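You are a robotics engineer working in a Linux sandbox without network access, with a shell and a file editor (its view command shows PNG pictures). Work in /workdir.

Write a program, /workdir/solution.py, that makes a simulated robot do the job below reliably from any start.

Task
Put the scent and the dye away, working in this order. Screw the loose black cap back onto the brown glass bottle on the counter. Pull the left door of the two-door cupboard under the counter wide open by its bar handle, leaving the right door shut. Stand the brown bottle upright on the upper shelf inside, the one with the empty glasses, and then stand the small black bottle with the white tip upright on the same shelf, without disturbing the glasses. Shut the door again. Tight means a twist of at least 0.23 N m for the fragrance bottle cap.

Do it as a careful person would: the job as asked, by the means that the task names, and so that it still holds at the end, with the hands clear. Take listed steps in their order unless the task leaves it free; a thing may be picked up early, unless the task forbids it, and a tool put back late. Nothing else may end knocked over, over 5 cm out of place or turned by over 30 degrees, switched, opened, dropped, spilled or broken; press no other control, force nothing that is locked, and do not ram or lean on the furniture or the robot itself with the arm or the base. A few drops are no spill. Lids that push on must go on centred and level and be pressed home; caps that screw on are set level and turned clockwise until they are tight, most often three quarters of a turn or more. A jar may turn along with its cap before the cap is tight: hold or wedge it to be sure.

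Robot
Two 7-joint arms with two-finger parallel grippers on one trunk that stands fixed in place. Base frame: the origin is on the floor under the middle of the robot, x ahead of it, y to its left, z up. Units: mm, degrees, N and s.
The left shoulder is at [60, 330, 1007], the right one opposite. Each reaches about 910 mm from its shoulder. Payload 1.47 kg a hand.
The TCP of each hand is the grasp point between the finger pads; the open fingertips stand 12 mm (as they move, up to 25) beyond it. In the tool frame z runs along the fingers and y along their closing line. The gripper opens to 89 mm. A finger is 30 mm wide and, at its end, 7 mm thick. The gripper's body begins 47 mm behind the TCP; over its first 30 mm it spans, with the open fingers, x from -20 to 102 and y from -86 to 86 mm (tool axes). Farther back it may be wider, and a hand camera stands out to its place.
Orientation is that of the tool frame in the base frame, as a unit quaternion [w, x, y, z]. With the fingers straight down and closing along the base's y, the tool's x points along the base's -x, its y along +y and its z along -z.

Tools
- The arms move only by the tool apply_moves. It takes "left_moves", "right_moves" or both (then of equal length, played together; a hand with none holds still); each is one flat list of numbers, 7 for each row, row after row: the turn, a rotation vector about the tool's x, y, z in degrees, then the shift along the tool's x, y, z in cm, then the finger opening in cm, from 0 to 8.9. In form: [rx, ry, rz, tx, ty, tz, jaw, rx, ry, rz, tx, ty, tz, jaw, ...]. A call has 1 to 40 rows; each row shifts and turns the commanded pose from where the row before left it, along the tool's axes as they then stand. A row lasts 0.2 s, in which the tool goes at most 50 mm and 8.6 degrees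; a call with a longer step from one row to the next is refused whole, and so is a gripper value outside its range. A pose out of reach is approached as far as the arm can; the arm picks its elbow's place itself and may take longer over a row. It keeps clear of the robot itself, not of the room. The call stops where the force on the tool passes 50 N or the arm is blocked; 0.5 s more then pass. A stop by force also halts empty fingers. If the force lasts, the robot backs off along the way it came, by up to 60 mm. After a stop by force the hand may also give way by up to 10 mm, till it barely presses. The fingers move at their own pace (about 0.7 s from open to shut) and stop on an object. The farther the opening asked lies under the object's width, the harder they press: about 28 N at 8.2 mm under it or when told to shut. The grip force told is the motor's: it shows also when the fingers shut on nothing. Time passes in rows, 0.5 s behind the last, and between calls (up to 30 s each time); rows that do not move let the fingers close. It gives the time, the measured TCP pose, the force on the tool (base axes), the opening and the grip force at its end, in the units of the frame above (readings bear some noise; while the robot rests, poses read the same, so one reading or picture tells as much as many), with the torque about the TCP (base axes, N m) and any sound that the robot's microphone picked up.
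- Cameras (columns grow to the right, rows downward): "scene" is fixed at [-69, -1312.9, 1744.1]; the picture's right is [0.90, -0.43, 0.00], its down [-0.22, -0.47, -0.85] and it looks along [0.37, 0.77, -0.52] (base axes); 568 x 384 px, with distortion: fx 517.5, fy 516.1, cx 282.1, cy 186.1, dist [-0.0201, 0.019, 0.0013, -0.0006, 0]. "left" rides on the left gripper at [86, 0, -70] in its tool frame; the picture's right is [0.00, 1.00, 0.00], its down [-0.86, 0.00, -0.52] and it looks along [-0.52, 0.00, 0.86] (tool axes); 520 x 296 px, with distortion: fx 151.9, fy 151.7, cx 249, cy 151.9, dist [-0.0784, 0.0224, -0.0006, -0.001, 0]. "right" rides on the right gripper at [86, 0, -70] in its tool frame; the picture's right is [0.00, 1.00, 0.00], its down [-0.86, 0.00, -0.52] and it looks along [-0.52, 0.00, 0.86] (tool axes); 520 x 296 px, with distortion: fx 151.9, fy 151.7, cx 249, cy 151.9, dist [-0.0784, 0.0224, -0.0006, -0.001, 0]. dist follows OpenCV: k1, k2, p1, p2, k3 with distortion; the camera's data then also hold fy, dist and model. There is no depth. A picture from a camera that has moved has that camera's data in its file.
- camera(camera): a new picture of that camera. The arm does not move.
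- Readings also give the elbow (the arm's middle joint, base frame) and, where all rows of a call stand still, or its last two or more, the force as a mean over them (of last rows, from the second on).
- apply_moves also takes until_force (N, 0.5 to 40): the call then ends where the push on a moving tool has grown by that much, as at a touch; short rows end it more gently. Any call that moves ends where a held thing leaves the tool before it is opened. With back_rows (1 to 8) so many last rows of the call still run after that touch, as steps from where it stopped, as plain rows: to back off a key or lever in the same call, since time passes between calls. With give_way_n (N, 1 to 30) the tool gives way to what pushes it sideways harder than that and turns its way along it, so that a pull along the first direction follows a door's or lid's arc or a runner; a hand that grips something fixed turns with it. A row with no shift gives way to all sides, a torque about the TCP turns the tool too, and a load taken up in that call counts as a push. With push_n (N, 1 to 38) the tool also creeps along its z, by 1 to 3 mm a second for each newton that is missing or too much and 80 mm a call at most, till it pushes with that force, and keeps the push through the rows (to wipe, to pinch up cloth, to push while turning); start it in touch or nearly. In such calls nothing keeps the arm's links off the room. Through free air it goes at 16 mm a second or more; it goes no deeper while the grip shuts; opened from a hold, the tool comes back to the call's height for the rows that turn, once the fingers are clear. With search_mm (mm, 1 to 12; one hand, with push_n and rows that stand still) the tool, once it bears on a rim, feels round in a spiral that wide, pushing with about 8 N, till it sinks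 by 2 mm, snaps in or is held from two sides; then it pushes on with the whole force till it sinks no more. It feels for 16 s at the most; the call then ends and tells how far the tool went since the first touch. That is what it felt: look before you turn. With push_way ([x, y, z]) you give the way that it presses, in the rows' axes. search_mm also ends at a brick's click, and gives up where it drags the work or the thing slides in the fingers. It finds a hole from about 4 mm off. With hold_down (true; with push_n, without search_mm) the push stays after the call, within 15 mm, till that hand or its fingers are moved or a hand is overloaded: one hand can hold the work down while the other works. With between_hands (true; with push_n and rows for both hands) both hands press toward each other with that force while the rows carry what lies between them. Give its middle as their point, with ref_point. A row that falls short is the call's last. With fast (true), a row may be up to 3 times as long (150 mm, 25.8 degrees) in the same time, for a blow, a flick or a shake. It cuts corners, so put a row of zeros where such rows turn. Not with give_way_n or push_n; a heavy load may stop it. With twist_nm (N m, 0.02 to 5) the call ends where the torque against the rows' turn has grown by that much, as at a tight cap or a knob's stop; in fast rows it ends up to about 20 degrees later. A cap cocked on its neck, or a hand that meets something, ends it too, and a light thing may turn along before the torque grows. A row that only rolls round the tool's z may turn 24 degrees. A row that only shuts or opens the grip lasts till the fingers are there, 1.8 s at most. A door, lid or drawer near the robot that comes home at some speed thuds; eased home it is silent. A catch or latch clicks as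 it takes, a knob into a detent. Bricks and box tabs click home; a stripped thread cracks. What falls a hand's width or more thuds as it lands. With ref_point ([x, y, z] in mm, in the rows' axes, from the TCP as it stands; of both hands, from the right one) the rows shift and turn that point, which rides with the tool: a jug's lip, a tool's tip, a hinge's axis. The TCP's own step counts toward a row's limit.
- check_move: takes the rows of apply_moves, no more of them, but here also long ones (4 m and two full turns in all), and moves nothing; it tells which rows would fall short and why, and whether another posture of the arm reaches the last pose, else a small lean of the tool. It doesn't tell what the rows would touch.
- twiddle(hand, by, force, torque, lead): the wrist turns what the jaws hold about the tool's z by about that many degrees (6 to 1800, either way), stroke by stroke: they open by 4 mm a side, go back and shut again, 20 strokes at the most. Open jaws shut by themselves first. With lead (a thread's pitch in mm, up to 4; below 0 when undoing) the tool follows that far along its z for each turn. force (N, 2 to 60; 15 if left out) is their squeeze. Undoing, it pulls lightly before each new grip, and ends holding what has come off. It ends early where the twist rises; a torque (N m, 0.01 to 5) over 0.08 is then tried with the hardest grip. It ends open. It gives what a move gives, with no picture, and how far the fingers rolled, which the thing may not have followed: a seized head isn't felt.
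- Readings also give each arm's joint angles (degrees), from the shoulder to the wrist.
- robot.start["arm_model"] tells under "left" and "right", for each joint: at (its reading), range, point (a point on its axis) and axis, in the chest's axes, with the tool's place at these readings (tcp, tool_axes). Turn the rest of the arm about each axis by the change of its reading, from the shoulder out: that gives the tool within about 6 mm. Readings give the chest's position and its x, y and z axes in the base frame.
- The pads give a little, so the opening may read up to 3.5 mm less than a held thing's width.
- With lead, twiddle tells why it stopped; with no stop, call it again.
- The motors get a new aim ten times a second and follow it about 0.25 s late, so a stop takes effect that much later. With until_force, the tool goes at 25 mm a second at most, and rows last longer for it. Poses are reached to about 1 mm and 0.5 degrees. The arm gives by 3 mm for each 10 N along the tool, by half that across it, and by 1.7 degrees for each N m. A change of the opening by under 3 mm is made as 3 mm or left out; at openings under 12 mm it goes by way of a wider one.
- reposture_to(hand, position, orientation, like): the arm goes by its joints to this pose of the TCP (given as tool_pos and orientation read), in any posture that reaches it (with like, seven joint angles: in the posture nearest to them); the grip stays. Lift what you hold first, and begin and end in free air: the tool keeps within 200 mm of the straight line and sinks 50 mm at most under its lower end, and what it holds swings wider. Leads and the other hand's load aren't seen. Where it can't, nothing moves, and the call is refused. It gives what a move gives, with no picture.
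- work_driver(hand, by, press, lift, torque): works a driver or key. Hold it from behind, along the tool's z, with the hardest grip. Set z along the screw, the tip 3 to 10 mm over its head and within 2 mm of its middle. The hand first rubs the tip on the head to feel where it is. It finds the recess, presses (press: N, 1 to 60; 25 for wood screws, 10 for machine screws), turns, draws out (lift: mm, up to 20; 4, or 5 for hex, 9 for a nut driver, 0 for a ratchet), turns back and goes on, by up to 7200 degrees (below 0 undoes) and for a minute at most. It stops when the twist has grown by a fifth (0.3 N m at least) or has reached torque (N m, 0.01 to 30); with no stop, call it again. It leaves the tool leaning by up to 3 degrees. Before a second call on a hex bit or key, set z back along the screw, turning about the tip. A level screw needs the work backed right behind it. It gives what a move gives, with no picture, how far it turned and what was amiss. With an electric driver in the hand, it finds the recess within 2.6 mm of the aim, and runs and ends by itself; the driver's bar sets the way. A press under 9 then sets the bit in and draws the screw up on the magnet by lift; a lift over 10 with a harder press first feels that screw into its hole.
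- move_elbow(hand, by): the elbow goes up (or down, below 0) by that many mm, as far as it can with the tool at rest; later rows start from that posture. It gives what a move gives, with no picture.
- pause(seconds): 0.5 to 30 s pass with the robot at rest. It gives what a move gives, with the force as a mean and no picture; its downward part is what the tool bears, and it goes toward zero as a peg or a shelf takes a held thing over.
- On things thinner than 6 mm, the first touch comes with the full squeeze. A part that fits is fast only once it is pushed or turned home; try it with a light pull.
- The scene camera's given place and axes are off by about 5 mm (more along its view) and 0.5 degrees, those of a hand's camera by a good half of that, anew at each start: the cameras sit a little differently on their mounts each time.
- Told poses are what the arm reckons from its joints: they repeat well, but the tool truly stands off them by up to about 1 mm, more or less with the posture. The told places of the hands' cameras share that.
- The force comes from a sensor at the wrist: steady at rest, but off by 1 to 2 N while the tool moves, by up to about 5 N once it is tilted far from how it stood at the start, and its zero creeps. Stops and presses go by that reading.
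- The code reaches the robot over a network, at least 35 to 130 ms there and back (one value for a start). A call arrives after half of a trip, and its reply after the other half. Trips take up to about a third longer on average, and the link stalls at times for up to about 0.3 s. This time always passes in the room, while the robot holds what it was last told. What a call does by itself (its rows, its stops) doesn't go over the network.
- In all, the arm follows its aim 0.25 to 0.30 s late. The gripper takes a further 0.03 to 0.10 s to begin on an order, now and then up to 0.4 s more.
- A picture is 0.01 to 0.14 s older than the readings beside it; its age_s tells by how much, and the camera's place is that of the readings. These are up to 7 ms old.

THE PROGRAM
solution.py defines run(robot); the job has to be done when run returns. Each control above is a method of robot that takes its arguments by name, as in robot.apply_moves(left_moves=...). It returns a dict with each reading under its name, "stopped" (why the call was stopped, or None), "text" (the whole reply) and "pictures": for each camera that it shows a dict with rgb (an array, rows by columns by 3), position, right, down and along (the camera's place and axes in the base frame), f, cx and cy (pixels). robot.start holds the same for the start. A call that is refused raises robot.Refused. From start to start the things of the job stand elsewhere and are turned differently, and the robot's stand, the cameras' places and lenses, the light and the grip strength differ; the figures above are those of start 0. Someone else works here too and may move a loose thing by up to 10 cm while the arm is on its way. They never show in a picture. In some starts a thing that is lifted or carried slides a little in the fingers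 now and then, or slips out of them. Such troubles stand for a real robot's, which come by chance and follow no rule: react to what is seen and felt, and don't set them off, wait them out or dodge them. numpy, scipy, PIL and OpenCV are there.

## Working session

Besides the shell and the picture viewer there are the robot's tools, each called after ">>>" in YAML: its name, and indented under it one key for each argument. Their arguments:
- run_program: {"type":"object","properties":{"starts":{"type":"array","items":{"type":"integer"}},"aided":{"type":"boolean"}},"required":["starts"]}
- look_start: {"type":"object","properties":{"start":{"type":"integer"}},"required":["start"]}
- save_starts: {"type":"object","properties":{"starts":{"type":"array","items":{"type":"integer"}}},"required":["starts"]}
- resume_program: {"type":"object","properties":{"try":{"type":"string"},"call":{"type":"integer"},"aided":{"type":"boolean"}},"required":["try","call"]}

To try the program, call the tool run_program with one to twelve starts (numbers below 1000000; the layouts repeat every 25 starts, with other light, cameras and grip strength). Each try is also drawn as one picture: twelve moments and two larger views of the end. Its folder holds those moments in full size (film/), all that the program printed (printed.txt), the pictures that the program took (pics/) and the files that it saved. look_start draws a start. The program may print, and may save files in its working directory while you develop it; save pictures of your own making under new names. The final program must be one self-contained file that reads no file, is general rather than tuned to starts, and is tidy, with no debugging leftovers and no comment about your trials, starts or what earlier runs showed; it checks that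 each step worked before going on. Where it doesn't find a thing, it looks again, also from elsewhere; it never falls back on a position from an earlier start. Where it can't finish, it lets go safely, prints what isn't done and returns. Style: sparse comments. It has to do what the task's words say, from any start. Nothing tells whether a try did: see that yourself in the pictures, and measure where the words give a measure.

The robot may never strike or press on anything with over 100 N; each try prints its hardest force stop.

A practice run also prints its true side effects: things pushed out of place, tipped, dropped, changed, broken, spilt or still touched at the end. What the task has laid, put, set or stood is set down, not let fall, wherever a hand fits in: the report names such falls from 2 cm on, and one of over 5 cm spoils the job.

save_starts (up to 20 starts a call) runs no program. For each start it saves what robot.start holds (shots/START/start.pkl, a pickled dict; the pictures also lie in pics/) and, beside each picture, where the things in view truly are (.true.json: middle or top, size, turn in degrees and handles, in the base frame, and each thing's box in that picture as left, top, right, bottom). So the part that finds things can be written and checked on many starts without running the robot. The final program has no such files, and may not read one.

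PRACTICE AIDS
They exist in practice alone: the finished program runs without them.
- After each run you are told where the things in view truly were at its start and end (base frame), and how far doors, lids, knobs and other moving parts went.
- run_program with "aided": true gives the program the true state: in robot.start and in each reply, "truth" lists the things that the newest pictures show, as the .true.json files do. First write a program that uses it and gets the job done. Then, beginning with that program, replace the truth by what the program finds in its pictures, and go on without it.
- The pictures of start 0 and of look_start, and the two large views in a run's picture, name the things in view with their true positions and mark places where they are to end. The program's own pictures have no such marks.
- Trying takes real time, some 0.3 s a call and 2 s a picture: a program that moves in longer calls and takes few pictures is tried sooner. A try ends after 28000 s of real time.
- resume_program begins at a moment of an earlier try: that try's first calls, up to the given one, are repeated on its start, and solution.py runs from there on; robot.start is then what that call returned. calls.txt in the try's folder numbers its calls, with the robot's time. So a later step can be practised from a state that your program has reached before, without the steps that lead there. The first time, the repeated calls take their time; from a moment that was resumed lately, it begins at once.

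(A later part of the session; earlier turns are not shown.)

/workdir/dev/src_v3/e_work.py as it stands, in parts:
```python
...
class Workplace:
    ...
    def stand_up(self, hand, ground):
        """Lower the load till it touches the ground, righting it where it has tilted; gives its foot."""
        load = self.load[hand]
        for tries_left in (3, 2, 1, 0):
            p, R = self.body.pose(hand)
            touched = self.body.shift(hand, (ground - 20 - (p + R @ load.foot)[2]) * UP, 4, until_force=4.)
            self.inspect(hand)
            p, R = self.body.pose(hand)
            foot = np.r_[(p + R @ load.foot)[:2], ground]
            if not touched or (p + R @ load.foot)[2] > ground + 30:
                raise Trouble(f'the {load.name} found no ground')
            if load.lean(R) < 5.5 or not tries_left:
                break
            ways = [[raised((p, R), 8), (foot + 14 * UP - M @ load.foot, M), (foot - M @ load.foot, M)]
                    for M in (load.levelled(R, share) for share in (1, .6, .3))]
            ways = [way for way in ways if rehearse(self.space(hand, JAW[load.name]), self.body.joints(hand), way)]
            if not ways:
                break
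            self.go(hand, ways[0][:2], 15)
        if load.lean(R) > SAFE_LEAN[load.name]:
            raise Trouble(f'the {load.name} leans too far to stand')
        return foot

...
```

>>> run_program:
  starts: [30,55,27,15,29,67,69,71,56,63,80,92]
  aided: true

```text
start 30: the program ran to its end; ended at 409 s after 183 calls; force stops 0; side effects: none; picture: runs/043_start30/film.png
truly, at the start (base frame, mm): lemon fragrance bottle middle [794.0, 555.0, 960.0], turned 130.0 degrees; left wax counter cupboard door middle [598.0, 437.0, 510.0], turned to 0.0 degrees (shut 0.0, open 94.0); dye bottle middle [710.0, 611.0, 954.0], turned -45.0 degrees
truly, at the end (base frame, mm): lemon fragrance bottle middle [704.0, 431.0, 569.0], turned 4.0 degrees; left wax counter cupboard door middle [598.0, 437.0, 510.0], turned to -0.0 degrees (shut 0.0, open 94.0); wax counter cupboard top shelf top [938.0, 505.0, 520.0], turned -45.0 degrees; dye bottle middle [608.0, 567.0, 564.0], turned -50.0 degrees; fragrance bottle cap middle [704.0, 431.0, 615.0], turned -143.0 degrees; dropper cap middle [608.0, 567.0, 599.0], turned -50.0 degrees
truly, parts that move: left wax counter cupboard door turns from 0 (shut) to 94 (open) degrees: 0 at the start, 0 to 81.6 on the way, -0 at the end; top wax counter drawer slides from 0 (shut) to 475 (open) mm: 0 at the start, 0 to 0 on the way, 0 at the end; right wax counter cupboard door turns from 0 (shut) to 94 (open) degrees: 0 at the start, 0 to 0 on the way, 0 at the end; second wax counter drawer slides from 0 (shut) to 475 (open) mm: 0 at the start, 0 to 0 on the way, 0 at the end; third wax counter drawer slides from 0 (shut) to 475 (open) mm: 0 at the start, 0 to 0 on the way, 0 at the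 end
Done.

start 55: the program ran to its end; ended at 562 s after 239 calls; force stops 0; side effects: none; picture: runs/043_start55/film.png
truly, at the start (base frame, mm): lemon fragrance bottle middle [794.0, 555.0, 960.0], turned 130.0 degrees; left wax counter cupboard door middle [598.0, 437.0, 510.0], turned to 0.0 degrees (shut 0.0, open 94.0); dye bottle middle [710.0, 611.0, 954.0], turned -45.0 degrees
truly, at the end (base frame, mm): lemon fragrance bottle middle [629.0, 583.0, 569.0], turned 0.0 degrees; left wax counter cupboard door middle [598.0, 437.0, 510.0], turned to -0.0 degrees (shut 0.0, open 94.0); wax counter cupboard top shelf top [938.0, 505.0, 520.0], turned -45.0 degrees; dye bottle middle [616.0, 516.0, 564.0], turned -42.0 degrees; dropper cap middle [616.0, 516.0, 599.0], turned -42.0 degrees; fragrance bottle cap middle [629.0, 583.0, 615.0], turned -49.0 degrees
truly, parts that move: left wax counter cupboard door turns from 0 (shut) to 94 (open) degrees: 0 at the start, 0 to 83.5 on the way, -0 at the end; top wax counter drawer slides from 0 (shut) to 475 (open) mm: 0 at the start, 0 to 0 on the way, 0 at the end; right wax counter cupboard door turns from 0 (shut) to 94 (open) degrees: 0 at the start, 0 to 0 on the way, 0 at the end; second wax counter drawer slides from 0 (shut) to 475 (open) mm: 0 at the start, 0 to 0 on the way, 0 at the end; third wax counter drawer slides from 0 (shut) to 475 (open) mm: 0 at the start, 0 to 0 on the way, 0 at the end
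Trouble: the left hand was stopped (stopped in row 4 (left hand): the held thing left the tool; the commanded pose is now the measured one).
Trouble: the cap is not where it was.
Trouble: the left hand was stopped (stopped in row 4 (left hand): the held thing left the tool; the commanded pose is now the measured one).
Done.

start 27: the program ran to its end; ended at 264 s after 110 calls; force stops 0; side effects: none; picture: runs/043_start27/film.png
truly, at the start (base frame, mm): lemon fragrance bottle middle [565.0, 49.0, 960.0], turned 38.0 degrees; left wax counter cupboard door middle [582.0, 36.0, 510.0], turned to 0.0 degrees (shut 0.0, open 94.0); dye bottle middle [717.0, 80.0, 954.0], turned -90.0 degrees; dropper cap middle [717.0, 80.0, 989.0], turned -90.0 degrees
truly, at the end (base frame, mm): lemon fragrance bottle middle [704.0, -44.0, 569.0], turned 18.0 degrees; left wax counter cupboard door middle [582.0, 36.0, 510.0], turned to -0.0 degrees (shut 0.0, open 94.0); dye bottle middle [645.0, 35.0, 564.0], turned -78.0 degrees; dropper cap middle [645.0, 35.0, 599.0], turned -78.0 degrees; fragrance bottle cap middle [704.0, -44.0, 615.0], turned -102.0 degrees
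truly, parts that move: left wax counter cupboard door turns from 0 (shut) to 94 (open) degrees: 0 at the start, 0 to 87.8 on the way, -0 at the end; right wax counter cupboard door turns from 0 (shut) to 94 (open) degrees: 0 at the start, 0 to 0 on the way, 0 at the end; top wax counter drawer slides from 0 (shut) to 475 (open) mm: 0 at the start, 0 to 0 on the way, 0 at the end
Done.

start 15: the program ran to its end; ended at 310 s after 128 calls; force stops 0; side effects: none; picture: runs/043_start15/film.png
truly, at the start (base frame, mm): lemon fragrance bottle middle [676.0, -356.0, 960.0], turned -57.0 degrees; left wax counter cupboard door middle [632.0, -14.0, 510.0], turned to 0.0 degrees (shut 0.0, open 94.0); dye bottle middle [710.0, -24.0, 954.0], turned -90.0 degrees
truly, at the end (base frame, mm): lemon fragrance bottle middle [701.0, 63.0, 569.0], turned 80.0 degrees; left wax counter cupboard door middle [632.0, -14.0, 510.0], turned to -0.0 degrees (shut 0.0, open 94.0); dye bottle middle [700.0, -57.0, 564.0], turned -47.0 degrees; dropper cap middle [700.0, -57.0, 599.0], turned -47.0 degrees
truly, parts that move: left wax counter cupboard door turns from 0 (shut) to 94 (open) degrees: 0 at the start, 0 to 88.3 on the way, -0 at the end; right wax counter cupboard door turns from 0 (shut) to 94 (open) degrees: 0 at the start, 0 to 0 on the way, 0 at the end; second wax counter drawer slides from 0 (shut) to 475 (open) mm: 0 at the start, 0 to 0 on the way, 0 at the end; third wax counter drawer slides from 0 (shut) to 475 (open) mm: 0 at the start, 0 to 0 on the way, 0 at the end; top wax counter drawer slides from 0 (shut) to 475 (open) mm: 0 at the start, 0 to 0 on the way, 0 at the end
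Done.

start 29: the program ran to its end; ended at 660 s after 347 calls; force stops 0; side effects: none; picture: runs/043_start29/film.png
truly, at the start (base frame, mm): lemon fragrance bottle middle [621.0, -80.0, 960.0], turned 100.0 degrees; left wax counter cupboard door middle [582.0, 37.0, 510.0], turned to 0.0 degrees (shut 0.0, open 94.0); dye bottle middle [716.0, 80.0, 954.0], turned -90.0 degrees
truly, at the end (base frame, mm): lemon fragrance bottle middle [612.0, -23.0, 960.0], turned 97.0 degrees; left wax counter cupboard door middle [582.0, 37.0, 510.0], turned to 0.0 degrees (shut 0.0, open 94.0); dye bottle middle [716.0, 80.0, 954.0], turned -90.0 degrees; fragrance bottle cap middle [570.0, -318.0, 919.0], turned 176.0 degrees
truly, parts that move: left wax counter cupboard door turns from 0 (shut) to 94 (open) degrees: 0 at the start, 0 to 0 on the way, 0 at the end; right wax counter cupboard door turns from 0 (shut) to 94 (open) degrees: 0 at the start, 0 to 0 on the way, 0 at the end
Trouble: the right hand was stopped (stopped in row 4 (right hand): the held thing left the tool; the commanded pose is now the measured one).
Trouble: the cap did not sink onto the neck.
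Trouble: the cap did not sink onto the neck.
Trouble: the cap did not sink onto the neck.
Trouble: the right hand was stopped (stopped in row 3 (right hand): the held thing left the tool; the commanded pose is now the measured one).
Trouble: the cap was not found.
Trouble: the right hand was stopped (stopped in row 14 (right hand): the held thing left the tool; the commanded pose is now the measured one).
Trouble: the cap was not found.
Not done: setting the cap on, tightening the cap, opening the door, shelving the brown bottle, shelving the dye, shutting the door.

start 67: the program ran to its end; ended at 350 s after 173 calls; force stops 0; side effects: none; picture: runs/043_start67/film.png
truly, at the start (base frame, mm): lemon fragrance bottle middle [468.0, -823.0, 960.0], turned 115.0 degrees; left wax counter cupboard door middle [508.0, -527.0, 510.0], turned to 0.0 degrees (shut 0.0, open 94.0); dye bottle middle [678.0, -636.0, 954.0], turned -135.0 degrees; fragrance bottle cap middle [417.0, -728.0, 919.0], turned -135.0 degrees
truly, at the end (base frame, mm): left wax counter cupboard door middle [508.0, -527.0, 510.0], turned to -0.0 degrees (shut 0.0, open 94.0); dye bottle middle [544.0, -627.0, 564.0], turned -128.0 degrees; dropper cap middle [544.0, -627.0, 599.0], turned -128.0 degrees
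truly, parts that move: left wax counter cupboard door turns from 0 (shut) to 94 (open) degrees: 0 at the start, 0 to 88.3 on the way, -0 at the end; right wax counter cupboard door turns from 0 (shut) to 94 (open) degrees: 0 at the start, 0 to 0 on the way, 0 at the end; second wax counter drawer slides from 0 (shut) to 475 (open) mm: 0 at the start, 0 to 0 on the way, 0 at the end; third wax counter drawer slides from 0 (shut) to 475 (open) mm: 0 at the start, 0 to 0 on the way, 0 at the end; top wax counter drawer slides from 0 (shut) to 475 (open) mm: 0 at the start, 0 to 0 on the way, 0 at the end
Done.

start 69: the program ran to its end; ended at 331 s after 150 calls; force stops 0; side effects: none; picture: runs/043_start69/film.png
truly, at the start (base frame, mm): lemon fragrance bottle middle [718.0, -239.0, 960.0], turned -177.0 degrees; left wax counter cupboard door middle [682.0, 36.0, 510.0], turned to 0.0 degrees (shut 0.0, open 94.0); dye bottle middle [760.0, 39.0, 954.0], turned -90.0 degrees
truly, at the end (base frame, mm): lemon fragrance bottle middle [748.0, -45.0, 569.0], turned -158.0 degrees; left wax counter cupboard door middle [682.0, 36.0, 510.0], turned to -0.0 degrees (shut 0.0, open 94.0); dye bottle middle [746.0, 35.0, 564.0], turned -77.0 degrees; dropper cap middle [746.0, 35.0, 599.0], turned -77.0 degrees
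truly, parts that move: left wax counter cupboard door turns from 0 (shut) to 94 (open) degrees: 0 at the start, 0 to 87.4 on the way, -0 at the end; right wax counter cupboard door turns from 0 (shut) to 94 (open) degrees: 0 at the start, 0 to 0 on the way, 0 at the end
Done.

start 71: the program ran to its end; ended at 400 s after 171 calls; force stops 0; side effects: none; picture: runs/043_start71/film.png
truly, at the start (base frame, mm): lemon fragrance bottle middle [647.0, 126.0, 960.0], turned -133.0 degrees; left wax counter cupboard door middle [582.0, 136.0, 510.0], turned to 0.0 degrees (shut 0.0, open 94.0); dye bottle middle [709.0, 180.0, 954.0], turned -90.0 degrees; dropper cap middle [709.0, 180.0, 989.0], turned -90.0 degrees
truly, at the end (base frame, mm): left wax counter cupboard door middle [582.0, 136.0, 510.0], turned to -0.0 degrees (shut 0.0, open 94.0); dye bottle middle [645.0, 16.0, 564.0], turned -100.0 degrees; dropper cap middle [645.0, 16.0, 599.0], turned -100.0 degrees
truly, parts that move: left wax counter cupboard door turns from 0 (shut) to 94 (open) degrees: 0 at the start, 0 to 81.6 on the way, -0 at the end; right wax counter cupboard door turns from 0 (shut) to 94 (open) degrees: 0 at the start, 0 to 0 on the way, 0 at the end; top wax counter drawer slides from 0 (shut) to 475 (open) mm: 0 at the start, 0 to 0 on the way, 0 at the end
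Trouble: the bottle slid in the fingers.
Done.

start 56: the program ran to its end; ended at 450 s after 195 calls; force stops 0; side effects: none; picture: runs/043_start56/film.png
truly, at the start (base frame, mm): lemon fragrance bottle middle [645.0, -240.0, 960.0], turned -165.0 degrees; left wax counter cupboard door middle [632.0, -14.0, 510.0], turned to 0.0 degrees (shut 0.0, open 94.0); dye bottle middle [710.0, -163.0, 954.0], turned -90.0 degrees
truly, at the end (base frame, mm): lemon fragrance bottle middle [697.0, -136.0, 569.0], turned -150.0 degrees; left wax counter cupboard door middle [632.0, -14.0, 510.0], turned to -0.0 degrees (shut 0.0, open 94.0); dye bottle middle [698.0, -16.0, 564.0], turned -80.0 degrees; fragrance bottle cap middle [697.0, -136.0, 615.0], turned -82.0 degrees; dropper cap middle [698.0, -16.0, 599.0], turned -80.0 degrees
truly, parts that move: left wax counter cupboard door turns from 0 (shut) to 94 (open) degrees: 0 at the start, 0 to 87.9 on the way, -0 at the end; right wax counter cupboard door turns from 0 (shut) to 94 (open) degrees: 0 at the start, 0 to 0 on the way, 0 at the end
Trouble: the dye slid in the fingers.
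Done.

start 63: the program ran to its end; ended at 355 s after 156 calls; force stops 0; side effects: none; picture: runs/043_start63/film.png
truly, at the start (base frame, mm): lemon fragrance bottle middle [662.0, -41.0, 960.0], turned 48.0 degrees; left wax counter cupboard door middle [532.0, -13.0, 510.0], turned to 0.0 degrees (shut 0.0, open 94.0); dye bottle middle [679.0, 30.0, 954.0], turned -90.0 degrees; dropper cap middle [679.0, 30.0, 989.0], turned -90.0 degrees; fragrance bottle cap middle [610.0, -220.0, 919.0], turned -90.0 degrees
truly, at the end (base frame, mm): lemon fragrance bottle middle [599.0, 66.0, 569.0], turned 110.0 degrees; left wax counter cupboard door middle [532.0, -13.0, 510.0], turned to -0.0 degrees (shut 0.0, open 94.0)
truly, parts that move: left wax counter cupboard door turns from 0 (shut) to 94 (open) degrees: 0 at the start, 0 to 68.7 on the way, -0 at the end; right wax counter cupboard door turns from 0 (shut) to 94 (open) degrees: 0 at the start, 0 to 0 on the way, 0 at the end; second wax counter drawer slides from 0 (shut) to 475 (open) mm: 0 at the start, 0 to 0 on the way, 0 at the end; third wax counter drawer slides from 0 (shut) to 475 (open) mm: 0 at the start, 0 to 0 on the way, 0 at the end; top wax counter drawer slides from 0 (shut) to 475 (open) mm: 0 at the start, 0 to 0 on the way, 0 at the end
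Done.

start 80: the program ran to its end; ended at 411 s after 241 calls; force stops 3, the hardest at 63 N; side effects: none; picture: runs/043_start80/film.png
truly, at the start (base frame, mm): lemon fragrance bottle middle [794.0, 555.0, 960.0], turned 130.0 degrees; left wax counter cupboard door middle [598.0, 437.0, 510.0], turned to 0.0 degrees (shut 0.0, open 94.0); dye bottle middle [710.0, 611.0, 954.0], turned -45.0 degrees; dropper cap middle [710.0, 611.0, 989.0], turned -45.0 degrees
truly, at the end (base frame, mm): lemon fragrance bottle middle [578.0, 522.0, 960.0], turned 142.0 degrees; left wax counter cupboard door middle [598.0, 437.0, 510.0], turned to 0.0 degrees (shut 0.0, open 94.0); dye bottle middle [710.0, 611.0, 954.0], turned -45.0 degrees; fragrance bottle cap middle [578.0, 522.0, 1008.0], turned -40.0 degrees; dropper cap middle [710.0, 611.0, 989.0], turned -45.0 degrees; candle wick middle [850.0, 687.0, 973.0], turned 75.0 degrees; candle wick middle [848.0, 710.0, 973.0], turned 35.0 degrees; candle wick middle [872.0, 688.0, 973.0], turned -45.0 degrees; wick tin middle [860.0, 700.0, 940.0], turned -45.0 degrees; candle wick middle [871.0, 711.0, 973.0], turned -5.0 degrees
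truly, parts that move: left wax counter cupboard door turns from 0 (shut) to 94 (open) degrees: 0 at the start, 0 to 0 on the way, 0 at the end; top wax counter drawer slides from 0 (shut) to 475 (open) mm: 0 at the start, 0 to 0 on the way, 0 at the end
Trouble: the cap did not sink onto the neck.
Trouble: the left hand was stopped (stopped in row 5 (left hand): the force on the tool passed its limit at 50 N (the readings are from after the stop); the commanded pose is now the measured one).
Trouble: the left hand was stopped (stopped in row 2 (left hand): the force on the tool passed its limit at 63 N (the readings are from after the stop); the commanded pose is now the measured one).
Trouble: the left hand was stopped (stopped in row 7 (left hand): the force on the tool passed its limit at 57 N (the readings are from after the stop); the commanded pose is now the measured one).
Trouble: the cap was not found.
Trouble: the cap was not found.
Trouble: the cap was not found.
Trouble: the cap was not found.
Trouble: the cap was not found.
Trouble: the cap was not found.
Trouble: the cap was not found.
Trouble: the cap was not found.
Trouble: the cap was not found.
Trouble: the cap was not found.
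Not done: setting the cap on, tightening the cap, opening the door, shelving the brown bottle, shelving the dye, shutting the door.

start 92: the program ran to its end; ended at 337 s after 150 calls; force stops 0; side effects: none; picture: runs/043_start92/film.png
truly, at the start (base frame, mm): lemon fragrance bottle middle [468.0, -823.0, 960.0], turned 115.0 degrees; left wax counter cupboard door middle [508.0, -527.0, 510.0], turned to 0.0 degrees (shut 0.0, open 94.0); dye bottle middle [678.0, -636.0, 954.0], turned -135.0 degrees
truly, at the end (base frame, mm): lemon fragrance bottle middle [613.0, -522.0, 569.0], turned 141.0 degrees; left wax counter cupboard door middle [508.0, -527.0, 510.0], turned to -0.0 degrees (shut 0.0, open 94.0); dye bottle middle [547.0, -626.0, 564.0], turned -124.0 degrees; fragrance bottle cap middle [613.0, -522.0, 615.0], turned -101.0 degrees; dropper cap middle [547.0, -626.0, 599.0], turned -124.0 degrees
truly, parts that move: left wax counter cupboard door turns from 0 (shut) to 94 (open) degrees: 0 at the start, 0 to 87.9 on the way, -0 at the end; right wax counter cupboard door turns from 0 (shut) to 94 (open) degrees: 0 at the start, 0 to 0 on the way, 0 at the end; second wax counter drawer slides from 0 (shut) to 475 (open) mm: 0 at the start, 0 to 0 on the way, 0 at the end; third wax counter drawer slides from 0 (shut) to 475 (open) mm: 0 at the start, 0 to 0 on the way, 0 at the end; top wax counter drawer slides from 0 (shut) to 475 (open) mm: 0 at the start, 0 to 0 on the way, 0 at the end
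Done.
```

```bash
cd /workdir; grep -v '   fit' runs/043_start80/log.txt | awk '/to the neck/{f=1} f' | cut -c1-175 | sed 's/stopped in row/stop/; s/apply_//; s/until_force/uf/' | head -125
```

```text
  > left to the neck n113 cost 0.6 lead True tag 0.0 q [-35.  29.  38.  66. -18.  90. 135.] dev 0.6
    true l B[645, 432, 960]/0 D[710, 611, 954]/0 C[645, 433, 1054]/0
   look 51 bottle {'dye': [712.6, 614.3], 'bottle': [647.6, 430.4]}
   #52 t96.5  l2  p[645.3, 430.5, 1052.3] F[0.0, 0.1, 0.3] T[-0.02, 0.01, -0.01] w27.6/24 
   #53 t97.7 pause l {'seconds': 0.5} p[645.3, 430.3, 1052.4] F[0.3, 0.1, 0.2] T[-0.01, 0.04, -0.01] w27.6/24 
   #54 t100.6  l14 {'uf': 3.0} p[644.7, 430.5, 1034.6] F[-0.1, -0.1, 0.9] T[0.02, 0.02, -0.01] w27.6/24 stop 11 (left hand): the force on the tool cha
   #55 t102.2  l5  p[645.0, 430.5, 1034.4] F[-0.4, -0.1, 4.2] T[0.05, 0.01, 0.0] w27.6/24 
   #56 t104.3  l7  p[644.9, 432.5, 1037.4] F[-0.1, -0.1, 0.0] T[0.01, -0.01, -0.01] w27.6/24 
   #57 t106.5  l7 {'uf': 3.0} p[644.6, 432.3, 1024.4] F[0.3, -0.2, 0.5] T[0.01, 0.02, -0.01] w27.6/24 stop 7 (left hand): the force on the tool change
   #58 t108.2  l5  p[644.6, 432.3, 1024.4] F[-1.0, 0.1, 4.4] T[-0.04, 0.04, -0.02] w27.6/24 
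   #59 t110.2  l7  p[646.0, 432.5, 1027.2] F[0.3, 0.3, -1.2] T[-0.04, 0.04, -0.01] w27.6/24 
   #60 t111.7  l3 {'uf': 3.0} p[645.2, 432.5, 1024.6] F[0.5, 0.3, 2.1] T[-0.01, -0.07, 0.01] w27.6/23 
   #61 t112.7  l2  p[644.9, 431.4, 1066.6] F[0.2, -0.2, -1.4] T[0.04, 0.02, -0.01] w27.6/24 
Trouble: the cap did not sink onto the neck.
   #62 t115.8  l5  p[560.7, 525.6, 1012.6] F[0.0, 0.1, 1.1] T[0.08, 0.17, -0.02] w27.2/24 stop 5 (left hand): the force on the tool passed its limit a stops so
Trouble: the left hand was stopped (stop 5 (left hand): the force on the tool passed its limit at 50 N (the readings are from after the stop); the commanded pose is 
   #63 t118.2  l2  p[567.3, 525.8, 1011.6] F[-1.3, 0.7, 3.3] T[-0.11, 0.22, -0.03] w27.2/23 stop 2 (left hand): the force on the tool passed its limit a stops 
Trouble: the left hand was stopped (stop 2 (left hand): the force on the tool passed its limit at 63 N (the readings are from after the stop); the commanded pose is 
   #64 t121.3  l7  p[576.2, 522.9, 1011.5] F[-1.5, -0.7, 4.9] T[-0.13, 0.33, 0.01] w27.6/24 stop 7 (left hand): the force on the tool passed its limit a stops 
Trouble: the left hand was stopped (stop 7 (left hand): the force on the tool passed its limit at 57 N (the readings are from after the stop); the commanded pose is 
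   #65 t122.5  l16 {'uf': 4.0} p[576.1, 522.6, 1011.6] F[0.2, 0.2, 1.2] T[0.0, 0.03, 0.0] w27.2/24 stop 3 (left hand): the force on the tool changed b
   #66 t123.8  l1  p[576.4, 523.5, 1011.3] F[0.0, -0.2, 0.3] T[0.03, 0.0, 0.0] w51.6/0  stops so far: 3, the hardest at 63 N
   #67 t125.9  l7  p[574.0, 522.2, 1130.4] F[0.3, 0.3, -0.1] T[-0.03, 0.04, -0.01] w51.6/0  stops so far: 3, the hardest at 63 N
    true s B[578, 522, 960]/0 D[710, 611, 954]/0 C[578, 522, 1008]/0
    true l B[578, 522, 960]/0 D[710, 611, 954]/0 C[578, 522, 1008]/0
    true r B[578, 522, 960]/0 D[710, 611, 954]/0 C[578, 522, 1008]/0
   #71 t131.0  r12  p[333.7, -11.1, 1177.1] F[-0.7, -0.1, 1.1] T[0.02, -0.08, -0.02] w88.8/0  stops so far: 3, the hardest at 63 N
  > right to look over the counter n201 cost 0.3 lead True tag  q [ 16. -24.  24. 107.  12.  79. -10.] dev 0.6
    true r B[578, 522, 960]/0 D[710, 611, 954]/0 C[578, 522, 1008]/0
    true s B[578, 522, 960]/0 D[710, 611, 954]/0 C[578, 522, 1008]/0
   #74 t137.1  l18  p[474.0, 401.3, 1176.8] F[0.0, 0.4, 0.3] T[-0.05, 0.01, -0.01] w88.8/0  stops so far: 3, the hardest at 63 N
  > left to look over the counter n224 cost 0.4 lead True tag  q [-44. -24.  25. 107.  12.  79. -10.] dev 0.3
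    true l B[578, 522, 960]/0 D[710, 611, 954]/0 C[578, 522, 1008]/0
    true s B[578, 522, 960]/0 D[710, 611, 954]/0 C[578, 522, 1008]/0
   #77 t140.9  r5  p[451.2, 126.1, 1177.7] F[-0.6, -0.5, 0.1] T[0.09, -0.09, -0.01] w88.8/0  stops so far: 3, the hardest at 63 N
  > right to look over the counter n173 cost 0.3 lead True tag  q [17.  3. 34. 91. -2. 56.  1.] dev 0.5
    true r B[578, 522, 960]/0 D[710, 611, 954]/0 C[578, 522, 1008]/0
    true s B[578, 522, 960]/0 D[710, 611, 954]/0 C[578, 522, 1008]/0
   #80 t145.1  l5  p[651.9, 431.1, 1176.8] F[0.4, -0.2, 0.7] T[0.01, 0.09, 0.03] w88.8/0  stops so far: 3, the hardest at 63 N
  > left to look over the counter n156 cost 0.3 lead True tag  q [-44.   3.  35.  91.  -2.  56.   1.] dev 2.3
    true l B[578, 522, 960]/0 D[710, 611, 954]/0 C[578, 522, 1008]/0
    true s B[578, 522, 960]/0 D[710, 611, 954]/0 C[578, 522, 1008]/0
   survey (array([457. , 571.5,   0. ]), 45.0) {'dye': [710.0, 609.4], 'bottle': [576.4, 515.7]}
   #83 t152.1  r14  p[308.7, -370.2, 1246.0] F[-0.3, 0.0, -0.3] T[0.01, -0.03, -0.01] w88.8/0  stops so far: 3, the hardest at 63 N
  > right to park the right hand n336 cost 0.3 lead True tag  q [  3. -31.  -7.  97.  -4. 114. -44.] dev 1.6
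   #84 t155.5  l10  p[558.7, 491.0, 1086.3] F[0.1, -0.3, 0.5] T[0.02, 0.04, 0.02] w48.0/0  stops so far: 3, the hardest at 63 N
  > left to the cap n282 cost 0.3 lead True tag  q [-47.  -9.  35. 114. -22.  54.  59.] dev 3.8
    true l B[578, 522, 960]/0 D[710, 611, 954]/0 C[578, 522, 1008]/0
Trouble: the cap was not found.
Trouble: the cap was not found.
    true s B[578, 522, 960]/0 D[710, 611, 954]/0 C[578, 522, 1008]/0
    true l B[578, 522, 960]/0 D[710, 611, 954]/0 C[578, 522, 1008]/0
    true r B[578, 522, 960]/0 D[710, 611, 954]/0 C[578, 522, 1008]/0
   #89 t163.9  r28  p[334.7, -11.4, 1177.2] F[-0.1, -0.3, -0.3] T[0.09, -0.02, -0.01] w88.8/0  stops so far: 3, the hardest at 63 N
  > right to look over the counter n214 cost 0.4 lead True tag  q [-30. -42.  47. 105.  39.  92. 119.] dev 1.4
    true r B[578, 522, 960]/0 D[710, 611, 954]/0 C[578, 522, 1008]/0
    true s B[578, 522, 960]/0 D[710, 611, 954]/0 C[578, 522, 1008]/0
   #92 t171.2  l24  p[475.1, 400.3, 1177.2] F[-0.1, 0.0, 0.3] T[0.0, 0.0, 0.0] w88.4/0  stops so far: 3, the hardest at 63 N
  > left to look over the counter n238 cost 0.3 lead True tag  q [-57. -27.  34. 107.  19.  81. 135.] dev 0.6
    true l B[578, 522, 960]/0 D[710, 611, 954]/0 C[578, 522, 1008]/0
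    true s B[578, 522, 960]/0 D[710, 611, 954]/0 C[578, 522, 1008]/0
   #95 t174.9  r5  p[450.9, 125.1, 1176.8] F[-0.2, 0.0, -0.4] T[0.07, -0.04, 0.0] w88.8/0  stops so far: 3, the hardest at 63 N
  > right to look over the counter n178 cost 0.5 lead True tag  q [-84. -36.  98.  63.  43.  93. 130.] dev 1.2
    true r B[578, 522, 960]/0 D[710, 611, 954]/0 C[578, 522, 1008]/0
    true s B[578, 522, 960]/0 D[710, 611, 954]/0 C[578, 522, 1008]/0
   #98 t179.6  l5  p[650.0, 433.1, 1177.8] F[-0.1, -0.2, 0.4] T[0.02, 0.01, 0.03] w88.4/0  stops so far: 3, the hardest at 63 N
  > left to look over the counter n174 cost 0.5 lead True tag  q [-60.   4.  52.  91.  -4.  56. 153.] dev 2.0
    true l B[578, 522, 960]/0 D[710, 611, 954]/0 C[578, 522, 1008]/0
    true s B[578, 522, 960]/0 D[710, 611, 954]/0 C[578, 522, 1008]/0
   survey (array([457. , 571.5,   0. ]), 45.0) {'dye': [711.9, 611.3], 'bottle': [580.2, 523.0]}
   #101 t185.9  r14  p[309.0, -369.4, 1247.4] F[-0.7, 0.0, 0.1] T[0.01, -0.09, -0.01] w88.8/0  stops so far: 3, the hardest at 63 N
  > right to park the right hand n321 cost 0.5 lead True tag  q [-57. -36.  23.  96.  15. 117. 149.] dev 1.4
   #102 t190.3  l14  p[586.2, 487.2, 1086.6] F[0.3, 0.0, 0.0] T[0.02, 0.06, 0.01] w48.4/0  stops so far: 3, the hardest at 63 N
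  > left to the cap n269 cost 0.5 lead True tag  q [-40.  23.  49.  79. -46.  98. 112.] dev 0.4
    true l B[578, 522, 960]/0 D[710, 611, 954]/0 C[578, 522, 1008]/0
Trouble: the cap was not found.
Trouble: the cap was not found.
    true s B[578, 522, 960]/0 D[710, 611, 954]/0 C[578, 522, 1008]/0
    true l B[578, 522, 960]/0 D[710, 611, 954]/0 C[578, 522, 1008]/0
    true r B[578, 522, 960]/0 D[710, 611, 954]/0 C[578, 522, 1008]/0
   #107 t196.4  r14  p[334.5, -11.0, 1176.0] F[-0.6, -0.6, 0.1] T[0.11, -0.09, -0.01] w88.8/0  stops so far: 3, the hardest at 63 N
  > right to look over the counter n198 cost 0.6 lead True tag  q [-29. -56.  40. 119.  54.  84. 110.] dev 0.3
    true r B[578, 522, 960]/0 D[710, 611, 954]/0 C[578, 522, 1008]/0
    true s B[578, 522, 960]/0 D[710, 611, 954]/0 C[578, 522, 1008]/0
   #110 t203.3  l22  p[474.3, 400.5, 1176.9] F[0.3, 0.3, 0.2] T[-0.04, 0.05, 0.0] w88.4/0  stops so far: 3, the hardest at 63 N
  > left to look over the counter n220 cost 0.4 lead True tag  q [-43. -24.  24. 107.  12.  79. -10.] dev 0.3
    true l B[578, 522, 960]/0 D[710, 611, 954]/0 C[578, 522, 1008]/0
    true s B[578, 522, 960]/0 D[710, 611, 954]/0 C[578, 522, 1008]/0
   #113 t211.9  r28  p[451.4, 125.4, 1176.9] F[-0.2, 0.1, 0.2] T[0.03, -0.03, 0.0] w88.8/0  stops so far: 3, the hardest at 63 N
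  > right to look over the counter n177 cost 0.8 lead True tag  q [-57. -11.  98.  91.  16.  58. -10.] dev 2.6
    true r B[578, 522, 960]/0 D[710, 611, 954]/0 C[578, 522, 1008]/0
    true s B[578, 522, 960]/0 D[710, 611, 954]/0 C[578, 522, 1008]/0
   #116 t216.5  l6  p[491.0, 411.0, 1188.9] F[0.0, -0.4, 0.4] T[0.06, 0.03, 0.02] w88.4/0  stops so far: 3, the hardest at 63 N
   #117 t217.7 repost l  dev 0.2 p[498.3, 415.4, 1192.6] F[0.2, -0.1, 0.2] T[0.01, 0.05, 0.01] w88.4/0  stops so far: 3, the hardest at 63 N
   #118 t219.6  l6  p[518.5, 424.9, 1194.9] F[0.2, -0.3, 0.1] T[0.04, 0.04, 0.03] w88.4/0  stops so far: 3, the hardest at 63 N
   #119 t220.8 repost l  dev 0.8 p[528.4, 429.6, 1195.2] F[0.0, -0.2, 0.5] T[0.03, 0.03, 0.02] w88.4/0  stops so far: 3, the hardest at 63 N
   #120 t222.7  l6  p[550.4, 436.6, 1192.5] F[0.2, 0.2, 0.3] T[-0.04, 0.04, 0.0] w88.4/0  stops so far: 3, the hardest at 63 N
   #121 t223.8 repost l  dev 0.6 p[561.4, 439.3, 1189.6] F[0.4, 0.0, 0.3] T[-0.01, 0.09, 0.01] w88.4/0  stops so far: 3, the hardest at 63 N
   #122 t225.5  l5  p[581.2, 442.8, 1185.6] F[0.1, 0.0, 0.2] T[-0.01, 0.04, 0.02] w88.4/0  stops so far: 3, the hardest at 63 N
   #123 t226.8 repost l  dev 2.0 p[591.8, 443.1, 1182.6] F[0.4, 0.0, 0.3] T[-0.01, 0.07, 0.01] w88.4/0  stops so far: 3, the hardest at 63 N
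   #124 t228.4  l5  p[612.0, 442.1, 1178.0] F[-0.2, 0.0, 0.3] T[0.0, 0.0, 0.01] w88.4/0  stops so far: 3, the hardest at 63 N
   #125 t229.5 repost l  dev 11.7 p[618.4, 441.4, 1177.4] F[0.0, -0.1, 0.3] T[0.01, 0.03, 0.02] w88.4/0  stops so far: 3, the hardest at 63 N
   #126 t230.6 repost l  dev 13.2 p[622.0, 441.1, 1176.9] F[0.0, 0.0, 0.2] T[-0.01, 0.02, 0.01] w88.4/0  stops so far: 3, the hardest at 63 N
   #127 t231.8 repost l  dev 14.4 p[625.9, 439.8, 1176.7] F[0.2, 0.0, -0.1] T[-0.01, 0.03, 0.02] w88.4/0  stops so far: 3, the hardest at 63 N
   #128 t232.9 repost l  dev 15.8 p[629.1, 439.0, 1176.0] F[0.1, -0.4, 0.3] T[0.04, 0.05, 0.05] w88.4/0  stops so far: 3, the hardest at 63 N
   #129 t234.1 repost l  dev 17.2 p[632.9, 438.3, 1176.0] F[0.2, -0.3, 0.3] T[0.04, 0.06, 0.04] w88.4/0  stops so far: 3, the hardest at 63 N
   #130 t235.3 repost l  dev 18.6 p[636.8, 437.1, 1175.9] F[0.2, -0.2, 0.2] T[0.02, 0.05, 0.03] w88.4/0  stops so far: 3, the hardest at 63 N
   #131 t236.5 repost l  dev 19.9 p[640.5, 435.9, 1176.1] F[0.1, 0.2, 0.2] T[-0.03, 0.03, 0.0] w88.4/0  stops so far: 3, the hardest at 63 N
   #132 t237.7 repost l  dev 21.4 p[644.0, 434.8, 1175.9] F[-0.1, -0.1, 0.1] T[0.01, 0.01, 0.02] w88.4/0  stops so far: 3, the hardest at 63 N
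   #133 t239.6  l6  p[646.6, 433.4, 1175.4] F[0.3, -0.1, 0.1] T[0.01, 0.06, 0.02] w88.4/0  stops so far: 3, the hardest at 63 N
   #134 t240.7 repost l  dev 12.8 p[647.6, 433.5, 1175.4] F[0.4, 0.0, 0.3] T[0.0, 0.08, 0.02] w88.4/0  stops so far: 3, the hardest at 63 N
   #135 t241.9 repost l  dev 14.2 p[648.7, 433.4, 1175.3] F[0.2, -0.1, 0.3] T[0.01, 0.06, 0.03] w88.4/0  stops so far: 3, the hardest at 63 N
   #136 t243.0 repost l  dev 15.6 p[648.7, 433.3, 1175.5] F[0.2, 0.0, 0.3] T[0.0, 0.06, 0.02] w88.4/0  stops so far: 3, the hardest at 63 N
   #137 t244.2 repost l  dev 17.1 p[648.7, 432.4, 1175.3] F[0.3, -0.3, 0.5] T[0.04, 0.09, 0.04] w88.4/0  stops so far: 3, the hardest at 63 N
   #138 t245.5 repost l  dev 18.6 p[649.7, 432.6, 1176.4] F[0.1, 0.1, 0.2] T[-0.01, 0.04, 0.01] w88.4/0  stops so far: 3, the hardest at 63 N
   #139 t246.7 repost l  dev 20.0 p[649.7, 432.3, 1176.3] F[-0.1, 0.0, 0.3] T[0.01, 0.02, 0.01] w88.4/0  stops so far: 3, the hardest at 63 N
   #140 t248.0 repost l  dev 21.4 p[649.7, 432.5, 1176.3] F[0.1, -0.1, 0.5] T[0.01, 0.06, 0.03] w88.4/0  stops so far: 3, the hardest at 63 N
   #141 t249.7  l5  p[650.7, 431.6, 1176.3] F[0.0, 0.1, 0.4] T[0.0, 0.04, 0.0] w88.4/0  stops so far: 3, the hardest at 63 N
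   #142 t250.9 repost l  dev 12.1 p[650.6, 432.5, 1175.4] F[0.4, -0.2, 0.2] T[0.03, 0.08, 0.04] w88.4/0  stops so far: 3, the hardest at 63 N
   #143 t252.1 repost l  dev 13.6 p[650.6, 432.4, 1175.3] F[0.2, -0.2, 0.2] T[0.02, 0.05, 0.03] w88.4/0  stops so far: 3, the hardest at 63 N
   #144 t253.2 repost l  dev 15.1 p[650.5, 432.9, 1176.5] F[0.2, 0.0, 0.4] T[-0.01, 0.07, 0.02] w88.4/0  stops so far: 3, the hardest at 63 N
   #145 t254.4 repost l  dev 16.6 p[650.5, 432.8, 1176.3] F[0.1, -0.3, 0.1] T[0.04, 0.05, 0.05] w88.4/0  stops so far: 3, the hardest at 63 N
   #146 t255.6 repost l  dev 18.2 p[650.5, 432.8, 1176.3] F[0.2, 0.0, 0.2] T[-0.01, 0.06, 0.02] w88.4/0  stops so far: 3, the hardest at 63 N
   #147 t256.8 repost l  dev 19.7 p[650.5, 432.8, 1176.3] F[0.2, 0.0, 0.3] T[0.0, 0.07, 0.02] w88.4/0  stops so far: 3, the hardest at 63 N
   #148 t258.0 repost l  dev 3.1 p[650.7, 431.6, 1176.1] F[0.1, -0.1, -0.1] T[0.03, 0.02, 0.03] w88.4/0  stops so far: 3, the hardest at 63 N
```

```bash
cd /workdir; grep -v '   fit' runs/043_start29/log.txt | grep -v '   #' | cut -c1-150 | head -75
```

```text
    true 0 B[621, -80, 960]/0 D[716, 80, 954]/0
   survey (array([570.8, 227.1,   0. ]), -0.0) {'bottle': [610.4, -76.0], 'dye': [716.2, 79.0], 'cap': [658.0, -171.8]}
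  > left to park the left hand n301 cost 0.3 lead True tag  q [  20.  -33.  -15.   97.   -9.  115. -126.] dev 0.5
  > right to the bottle n585 cost 1.1 lead True tag [75. 28.] q [  21.    3.  -21.  114.   71.   66. -109.] dev 1.3
    true r B[621, -80, 960]/0 D[716, 80, 954]/0 C[660, -170, 919]/0
   look 3 bottle {'bottle': [621.1, -79.3], 'dye': [716.2, 79.0], 'cap': [658.0, -171.8]}
    true r B[621, -80, 960]/0 D[716, 80, 954]/0 C[660, -170, 919]/0
   look 5 bottle {'bottle': [621.6, -79.8], 'dye': [716.2, 79.0], 'cap': [658.0, -171.8]}
    true r B[622, -80, 960]/0 D[716, 80, 954]/0 C[660, -170, 919]/0
    true r B[621, -80, 984]/0 D[716, 80, 954]/0 C[660, -170, 919]/0
  > right to set the bottle down n320 cost 1.3 lead True tag [606. -23. 910.] q [  27.   16.  -11.  112.   86.   51. -118.] dev 0.5
    true r B[606, -24, 983]/0 D[716, 80, 954]/0 C[660, -170, 919]/0
    true r B[606, -23, 960]/0 D[716, 80, 954]/0 C[660, -170, 919]/0
    true r B[606, -23, 960]/0 D[716, 80, 954]/0 C[660, -170, 919]/0
  > right to the bottle n235 cost 1.5 lead True tag -90 q [ 37.  38. -15.  47.   9.  96. -34.] dev 0.6
    true r B[606, -23, 960]/0 D[716, 80, 954]/0 C[660, -170, 919]/0
   look 20 bottle {'dye': [716.2, 79.0], 'cap': [658.0, -171.8], 'bottle': [607.7, -21.1]}
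  > right to the cap n214 cost 1.1 lead True tag 90 q [ 23.  34. -15.  53.   8.  94. -64.] dev 1.7
    true r B[607, -21, 960]/0 D[716, 80, 954]/0 C[660, -170, 919]/0
   look 29 cap {'dye': [716.2, 79.0], 'cap': [661.0, -168.6], 'bottle': [607.7, -21.0]}
Trouble: the right hand was stopped (stopped in row 4 (right hand): the held thing left the tool; the commanded pose is now the measured one).
    true s B[607, -21, 960]/0 D[716, 80, 954]/0 C[587, -119, 919]/180
    true l B[607, -21, 960]/0 D[716, 80, 954]/0 C[587, -119, 919]/180
    true r B[607, -21, 960]/0 D[716, 80, 954]/0 C[587, -119, 919]/180
   survey (array([570.8, 227.1,   0. ]), -0.0) {'dye': [717.9, 78.0], 'bottle': [603.2, -17.5], 'cap': [589.7, -119.8]}
  > right to the cap n280 cost 0.4 lead True tag  q [ 64.  36. -46.  61.  -6.  97.  98.] dev 1.3
    true r B[607, -21, 960]/0 D[716, 80, 954]/0 C[587, -119, 919]/180
  > right to the bottle n214 cost 1.4 lead True tag 90 q [ 43.  39. -27.  47.  16.  97.  53.] dev 0.8
    true r B[607, -21, 960]/0 D[716, 80, 954]/0 C[587, -119, 919]/180
   look 45 bottle {'dye': [717.9, 78.0], 'bottle': [610.5, -22.6], 'cap': [589.2, -120.7]}
  > right to the cap n201 cost 1.5 lead True tag 90 q [ 46.  22. -33.  74.  12.  87.  45.] dev 0.6
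    true r B[609, -23, 960]/0 D[716, 80, 954]/0 C[587, -119, 919]/180
   look 54 cap {'dye': [717.9, 78.0], 'bottle': [609.4, -22.8], 'cap': [590.7, -120.0]}
  > right to the neck n113 cost 0.8 lead True tag 310.0 q [ 48.  42. -42.  47.  27.  98. 138.] dev 1.0
    true r B[609, -23, 960]/0 D[716, 80, 954]/0 C[610, -22, 1049]/180
   look 63 bottle {'dye': [717.9, 78.0], 'bottle': [609.6, -24.8]}
Trouble: the cap did not sink onto the neck.
  > right to set the cap down n334 cost 6.0 lead True tag [ 635. -203.  910.] q [ 40.  28. -36.  86.  17.  72.  72.] dev 1.4
    true s B[609, -23, 960]/0 D[716, 80, 954]/0 C[636, -202, 919]/180
    true l B[609, -23, 960]/0 D[716, 80, 954]/0 C[636, -202, 919]/180
    true r B[609, -23, 960]/0 D[716, 80, 954]/0 C[636, -202, 919]/180
   survey (array([570.8, 227.1,   0. ]), -0.0) {'dye': [714.7, 73.7], 'bottle': [603.1, -16.9], 'cap': [638.3, -203.5]}
  > right to the cap n279 cost 0.3 lead True tag  q [ 53.  33. -40.  64. -11.  91.  92.] dev 0.6
    true r B[609, -23, 960]/0 D[716, 80, 954]/0 C[636, -202, 919]/180
  > right to the bottle n225 cost 1.4 lead True tag 90 q [ 35.  37. -10.  47.   6.  96. -47.] dev 0.5
    true r B[609, -23, 960]/0 D[716, 80, 954]/0 C[636, -202, 919]/180
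   look 126 bottle {'dye': [714.7, 73.7], 'bottle': [610.1, -22.1], 'cap': [638.2, -203.8]}
  > right to the cap n237 cost 1.1 lead True tag 90 q [ 31.  27. -27.  66.  12.  90.  21.] dev 1.6
    true r B[610, -22, 960]/0 D[716, 80, 954]/0 C[636, -202, 919]/180
   look 135 cap {'dye': [714.7, 73.7], 'bottle': [610.2, -22.0], 'cap': [640.0, -203.0]}
  > right to the neck n108 cost 0.6 lead True tag 279.0 q [ 47.  42. -39.  47.  25.  98. 124.] dev 1.8
    true r B[610, -22, 960]/0 D[716, 80, 954]/0 C[611, -22, 1049]/180
   look 144 bottle {'dye': [714.7, 73.7], 'bottle': [611.0, -24.1]}
Trouble: the cap did not sink onto the neck.
  > right to set the cap down n345 cost 6.4 lead True tag [ 605. -223.  910.] q [ 53.  24. -51.  96.  20.  70. 152.] dev 0.7
    true s B[611, -22, 960]/0 D[716, 80, 954]/0 C[606, -223, 919]/180
    true l B[611, -22, 960]/0 D[716, 80, 954]/0 C[606, -223, 919]/180
    true r B[611, -22, 960]/0 D[716, 80, 954]/0 C[606, -223, 919]/180
   survey (array([570.8, 227.1,   0. ]), -0.0) {'dye': [716.0, 72.1], 'bottle': [609.8, -23.0], 'cap': [606.7, -224.6]}
  > right to the cap n263 cost 0.4 lead True tag  q [ 51.  35. -43.  60.  -7. 100. 102.] dev 1.0
    true r B[611, -22, 960]/0 D[716, 80, 954]/0 C[606, -223, 919]/180
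  > right to the bottle n228 cost 1.4 lead True tag -90 q [ 44.  42. -35.  44.  23.  99. 141.] dev 1.1
    true r B[611, -22, 960]/0 D[716, 80, 954]/0 C[606, -223, 919]/180
   look 207 bottle {'dye': [716.0, 72.1], 'bottle': [611.3, -23.6], 'cap': [608.3, -224.7]}
  > right to the cap n227 cost 1.1 lead True tag 90 q [ 23.  17. -15.  78.   4.  85. -37.] dev 1.6
    true r B[612, -23, 960]/0 D[716, 80, 954]/0 C[606, -223, 919]/180
   look 216 cap {'dye': [716.0, 72.1], 'bottle': [612.1, -23.7], 'cap': [608.4, -222.1]}
  > right to the neck n120 cost 1.3 lead True tag 186.0 q [ 38.  39. -20.  46.  12.  96.  49.] dev 1.4
    true r B[612, -23, 960]/0 D[716, 80, 954]/0 C[612, -23, 1049]/180
   look 225 bottle {'dye': [716.0, 72.1], 'bottle': [615.0, -25.1]}
Trouble: the cap did not sink onto the neck.
  > right to set the cap down n344 cost 6.4 lead True tag [ 635. -283.  910.] q [ 27.  23. -28.  90.  11.  69.  32.] dev 1.6
    true s B[612, -23, 960]/0 D[716, 80, 954]/0 C[636, -283, 919]/180
    true l B[612, -23, 960]/0 D[716, 80, 954]/0 C[636, -283, 919]/180
    true r B[612, -23, 960]/0 D[716, 80, 954]/0 C[636, -283, 919]/180
```

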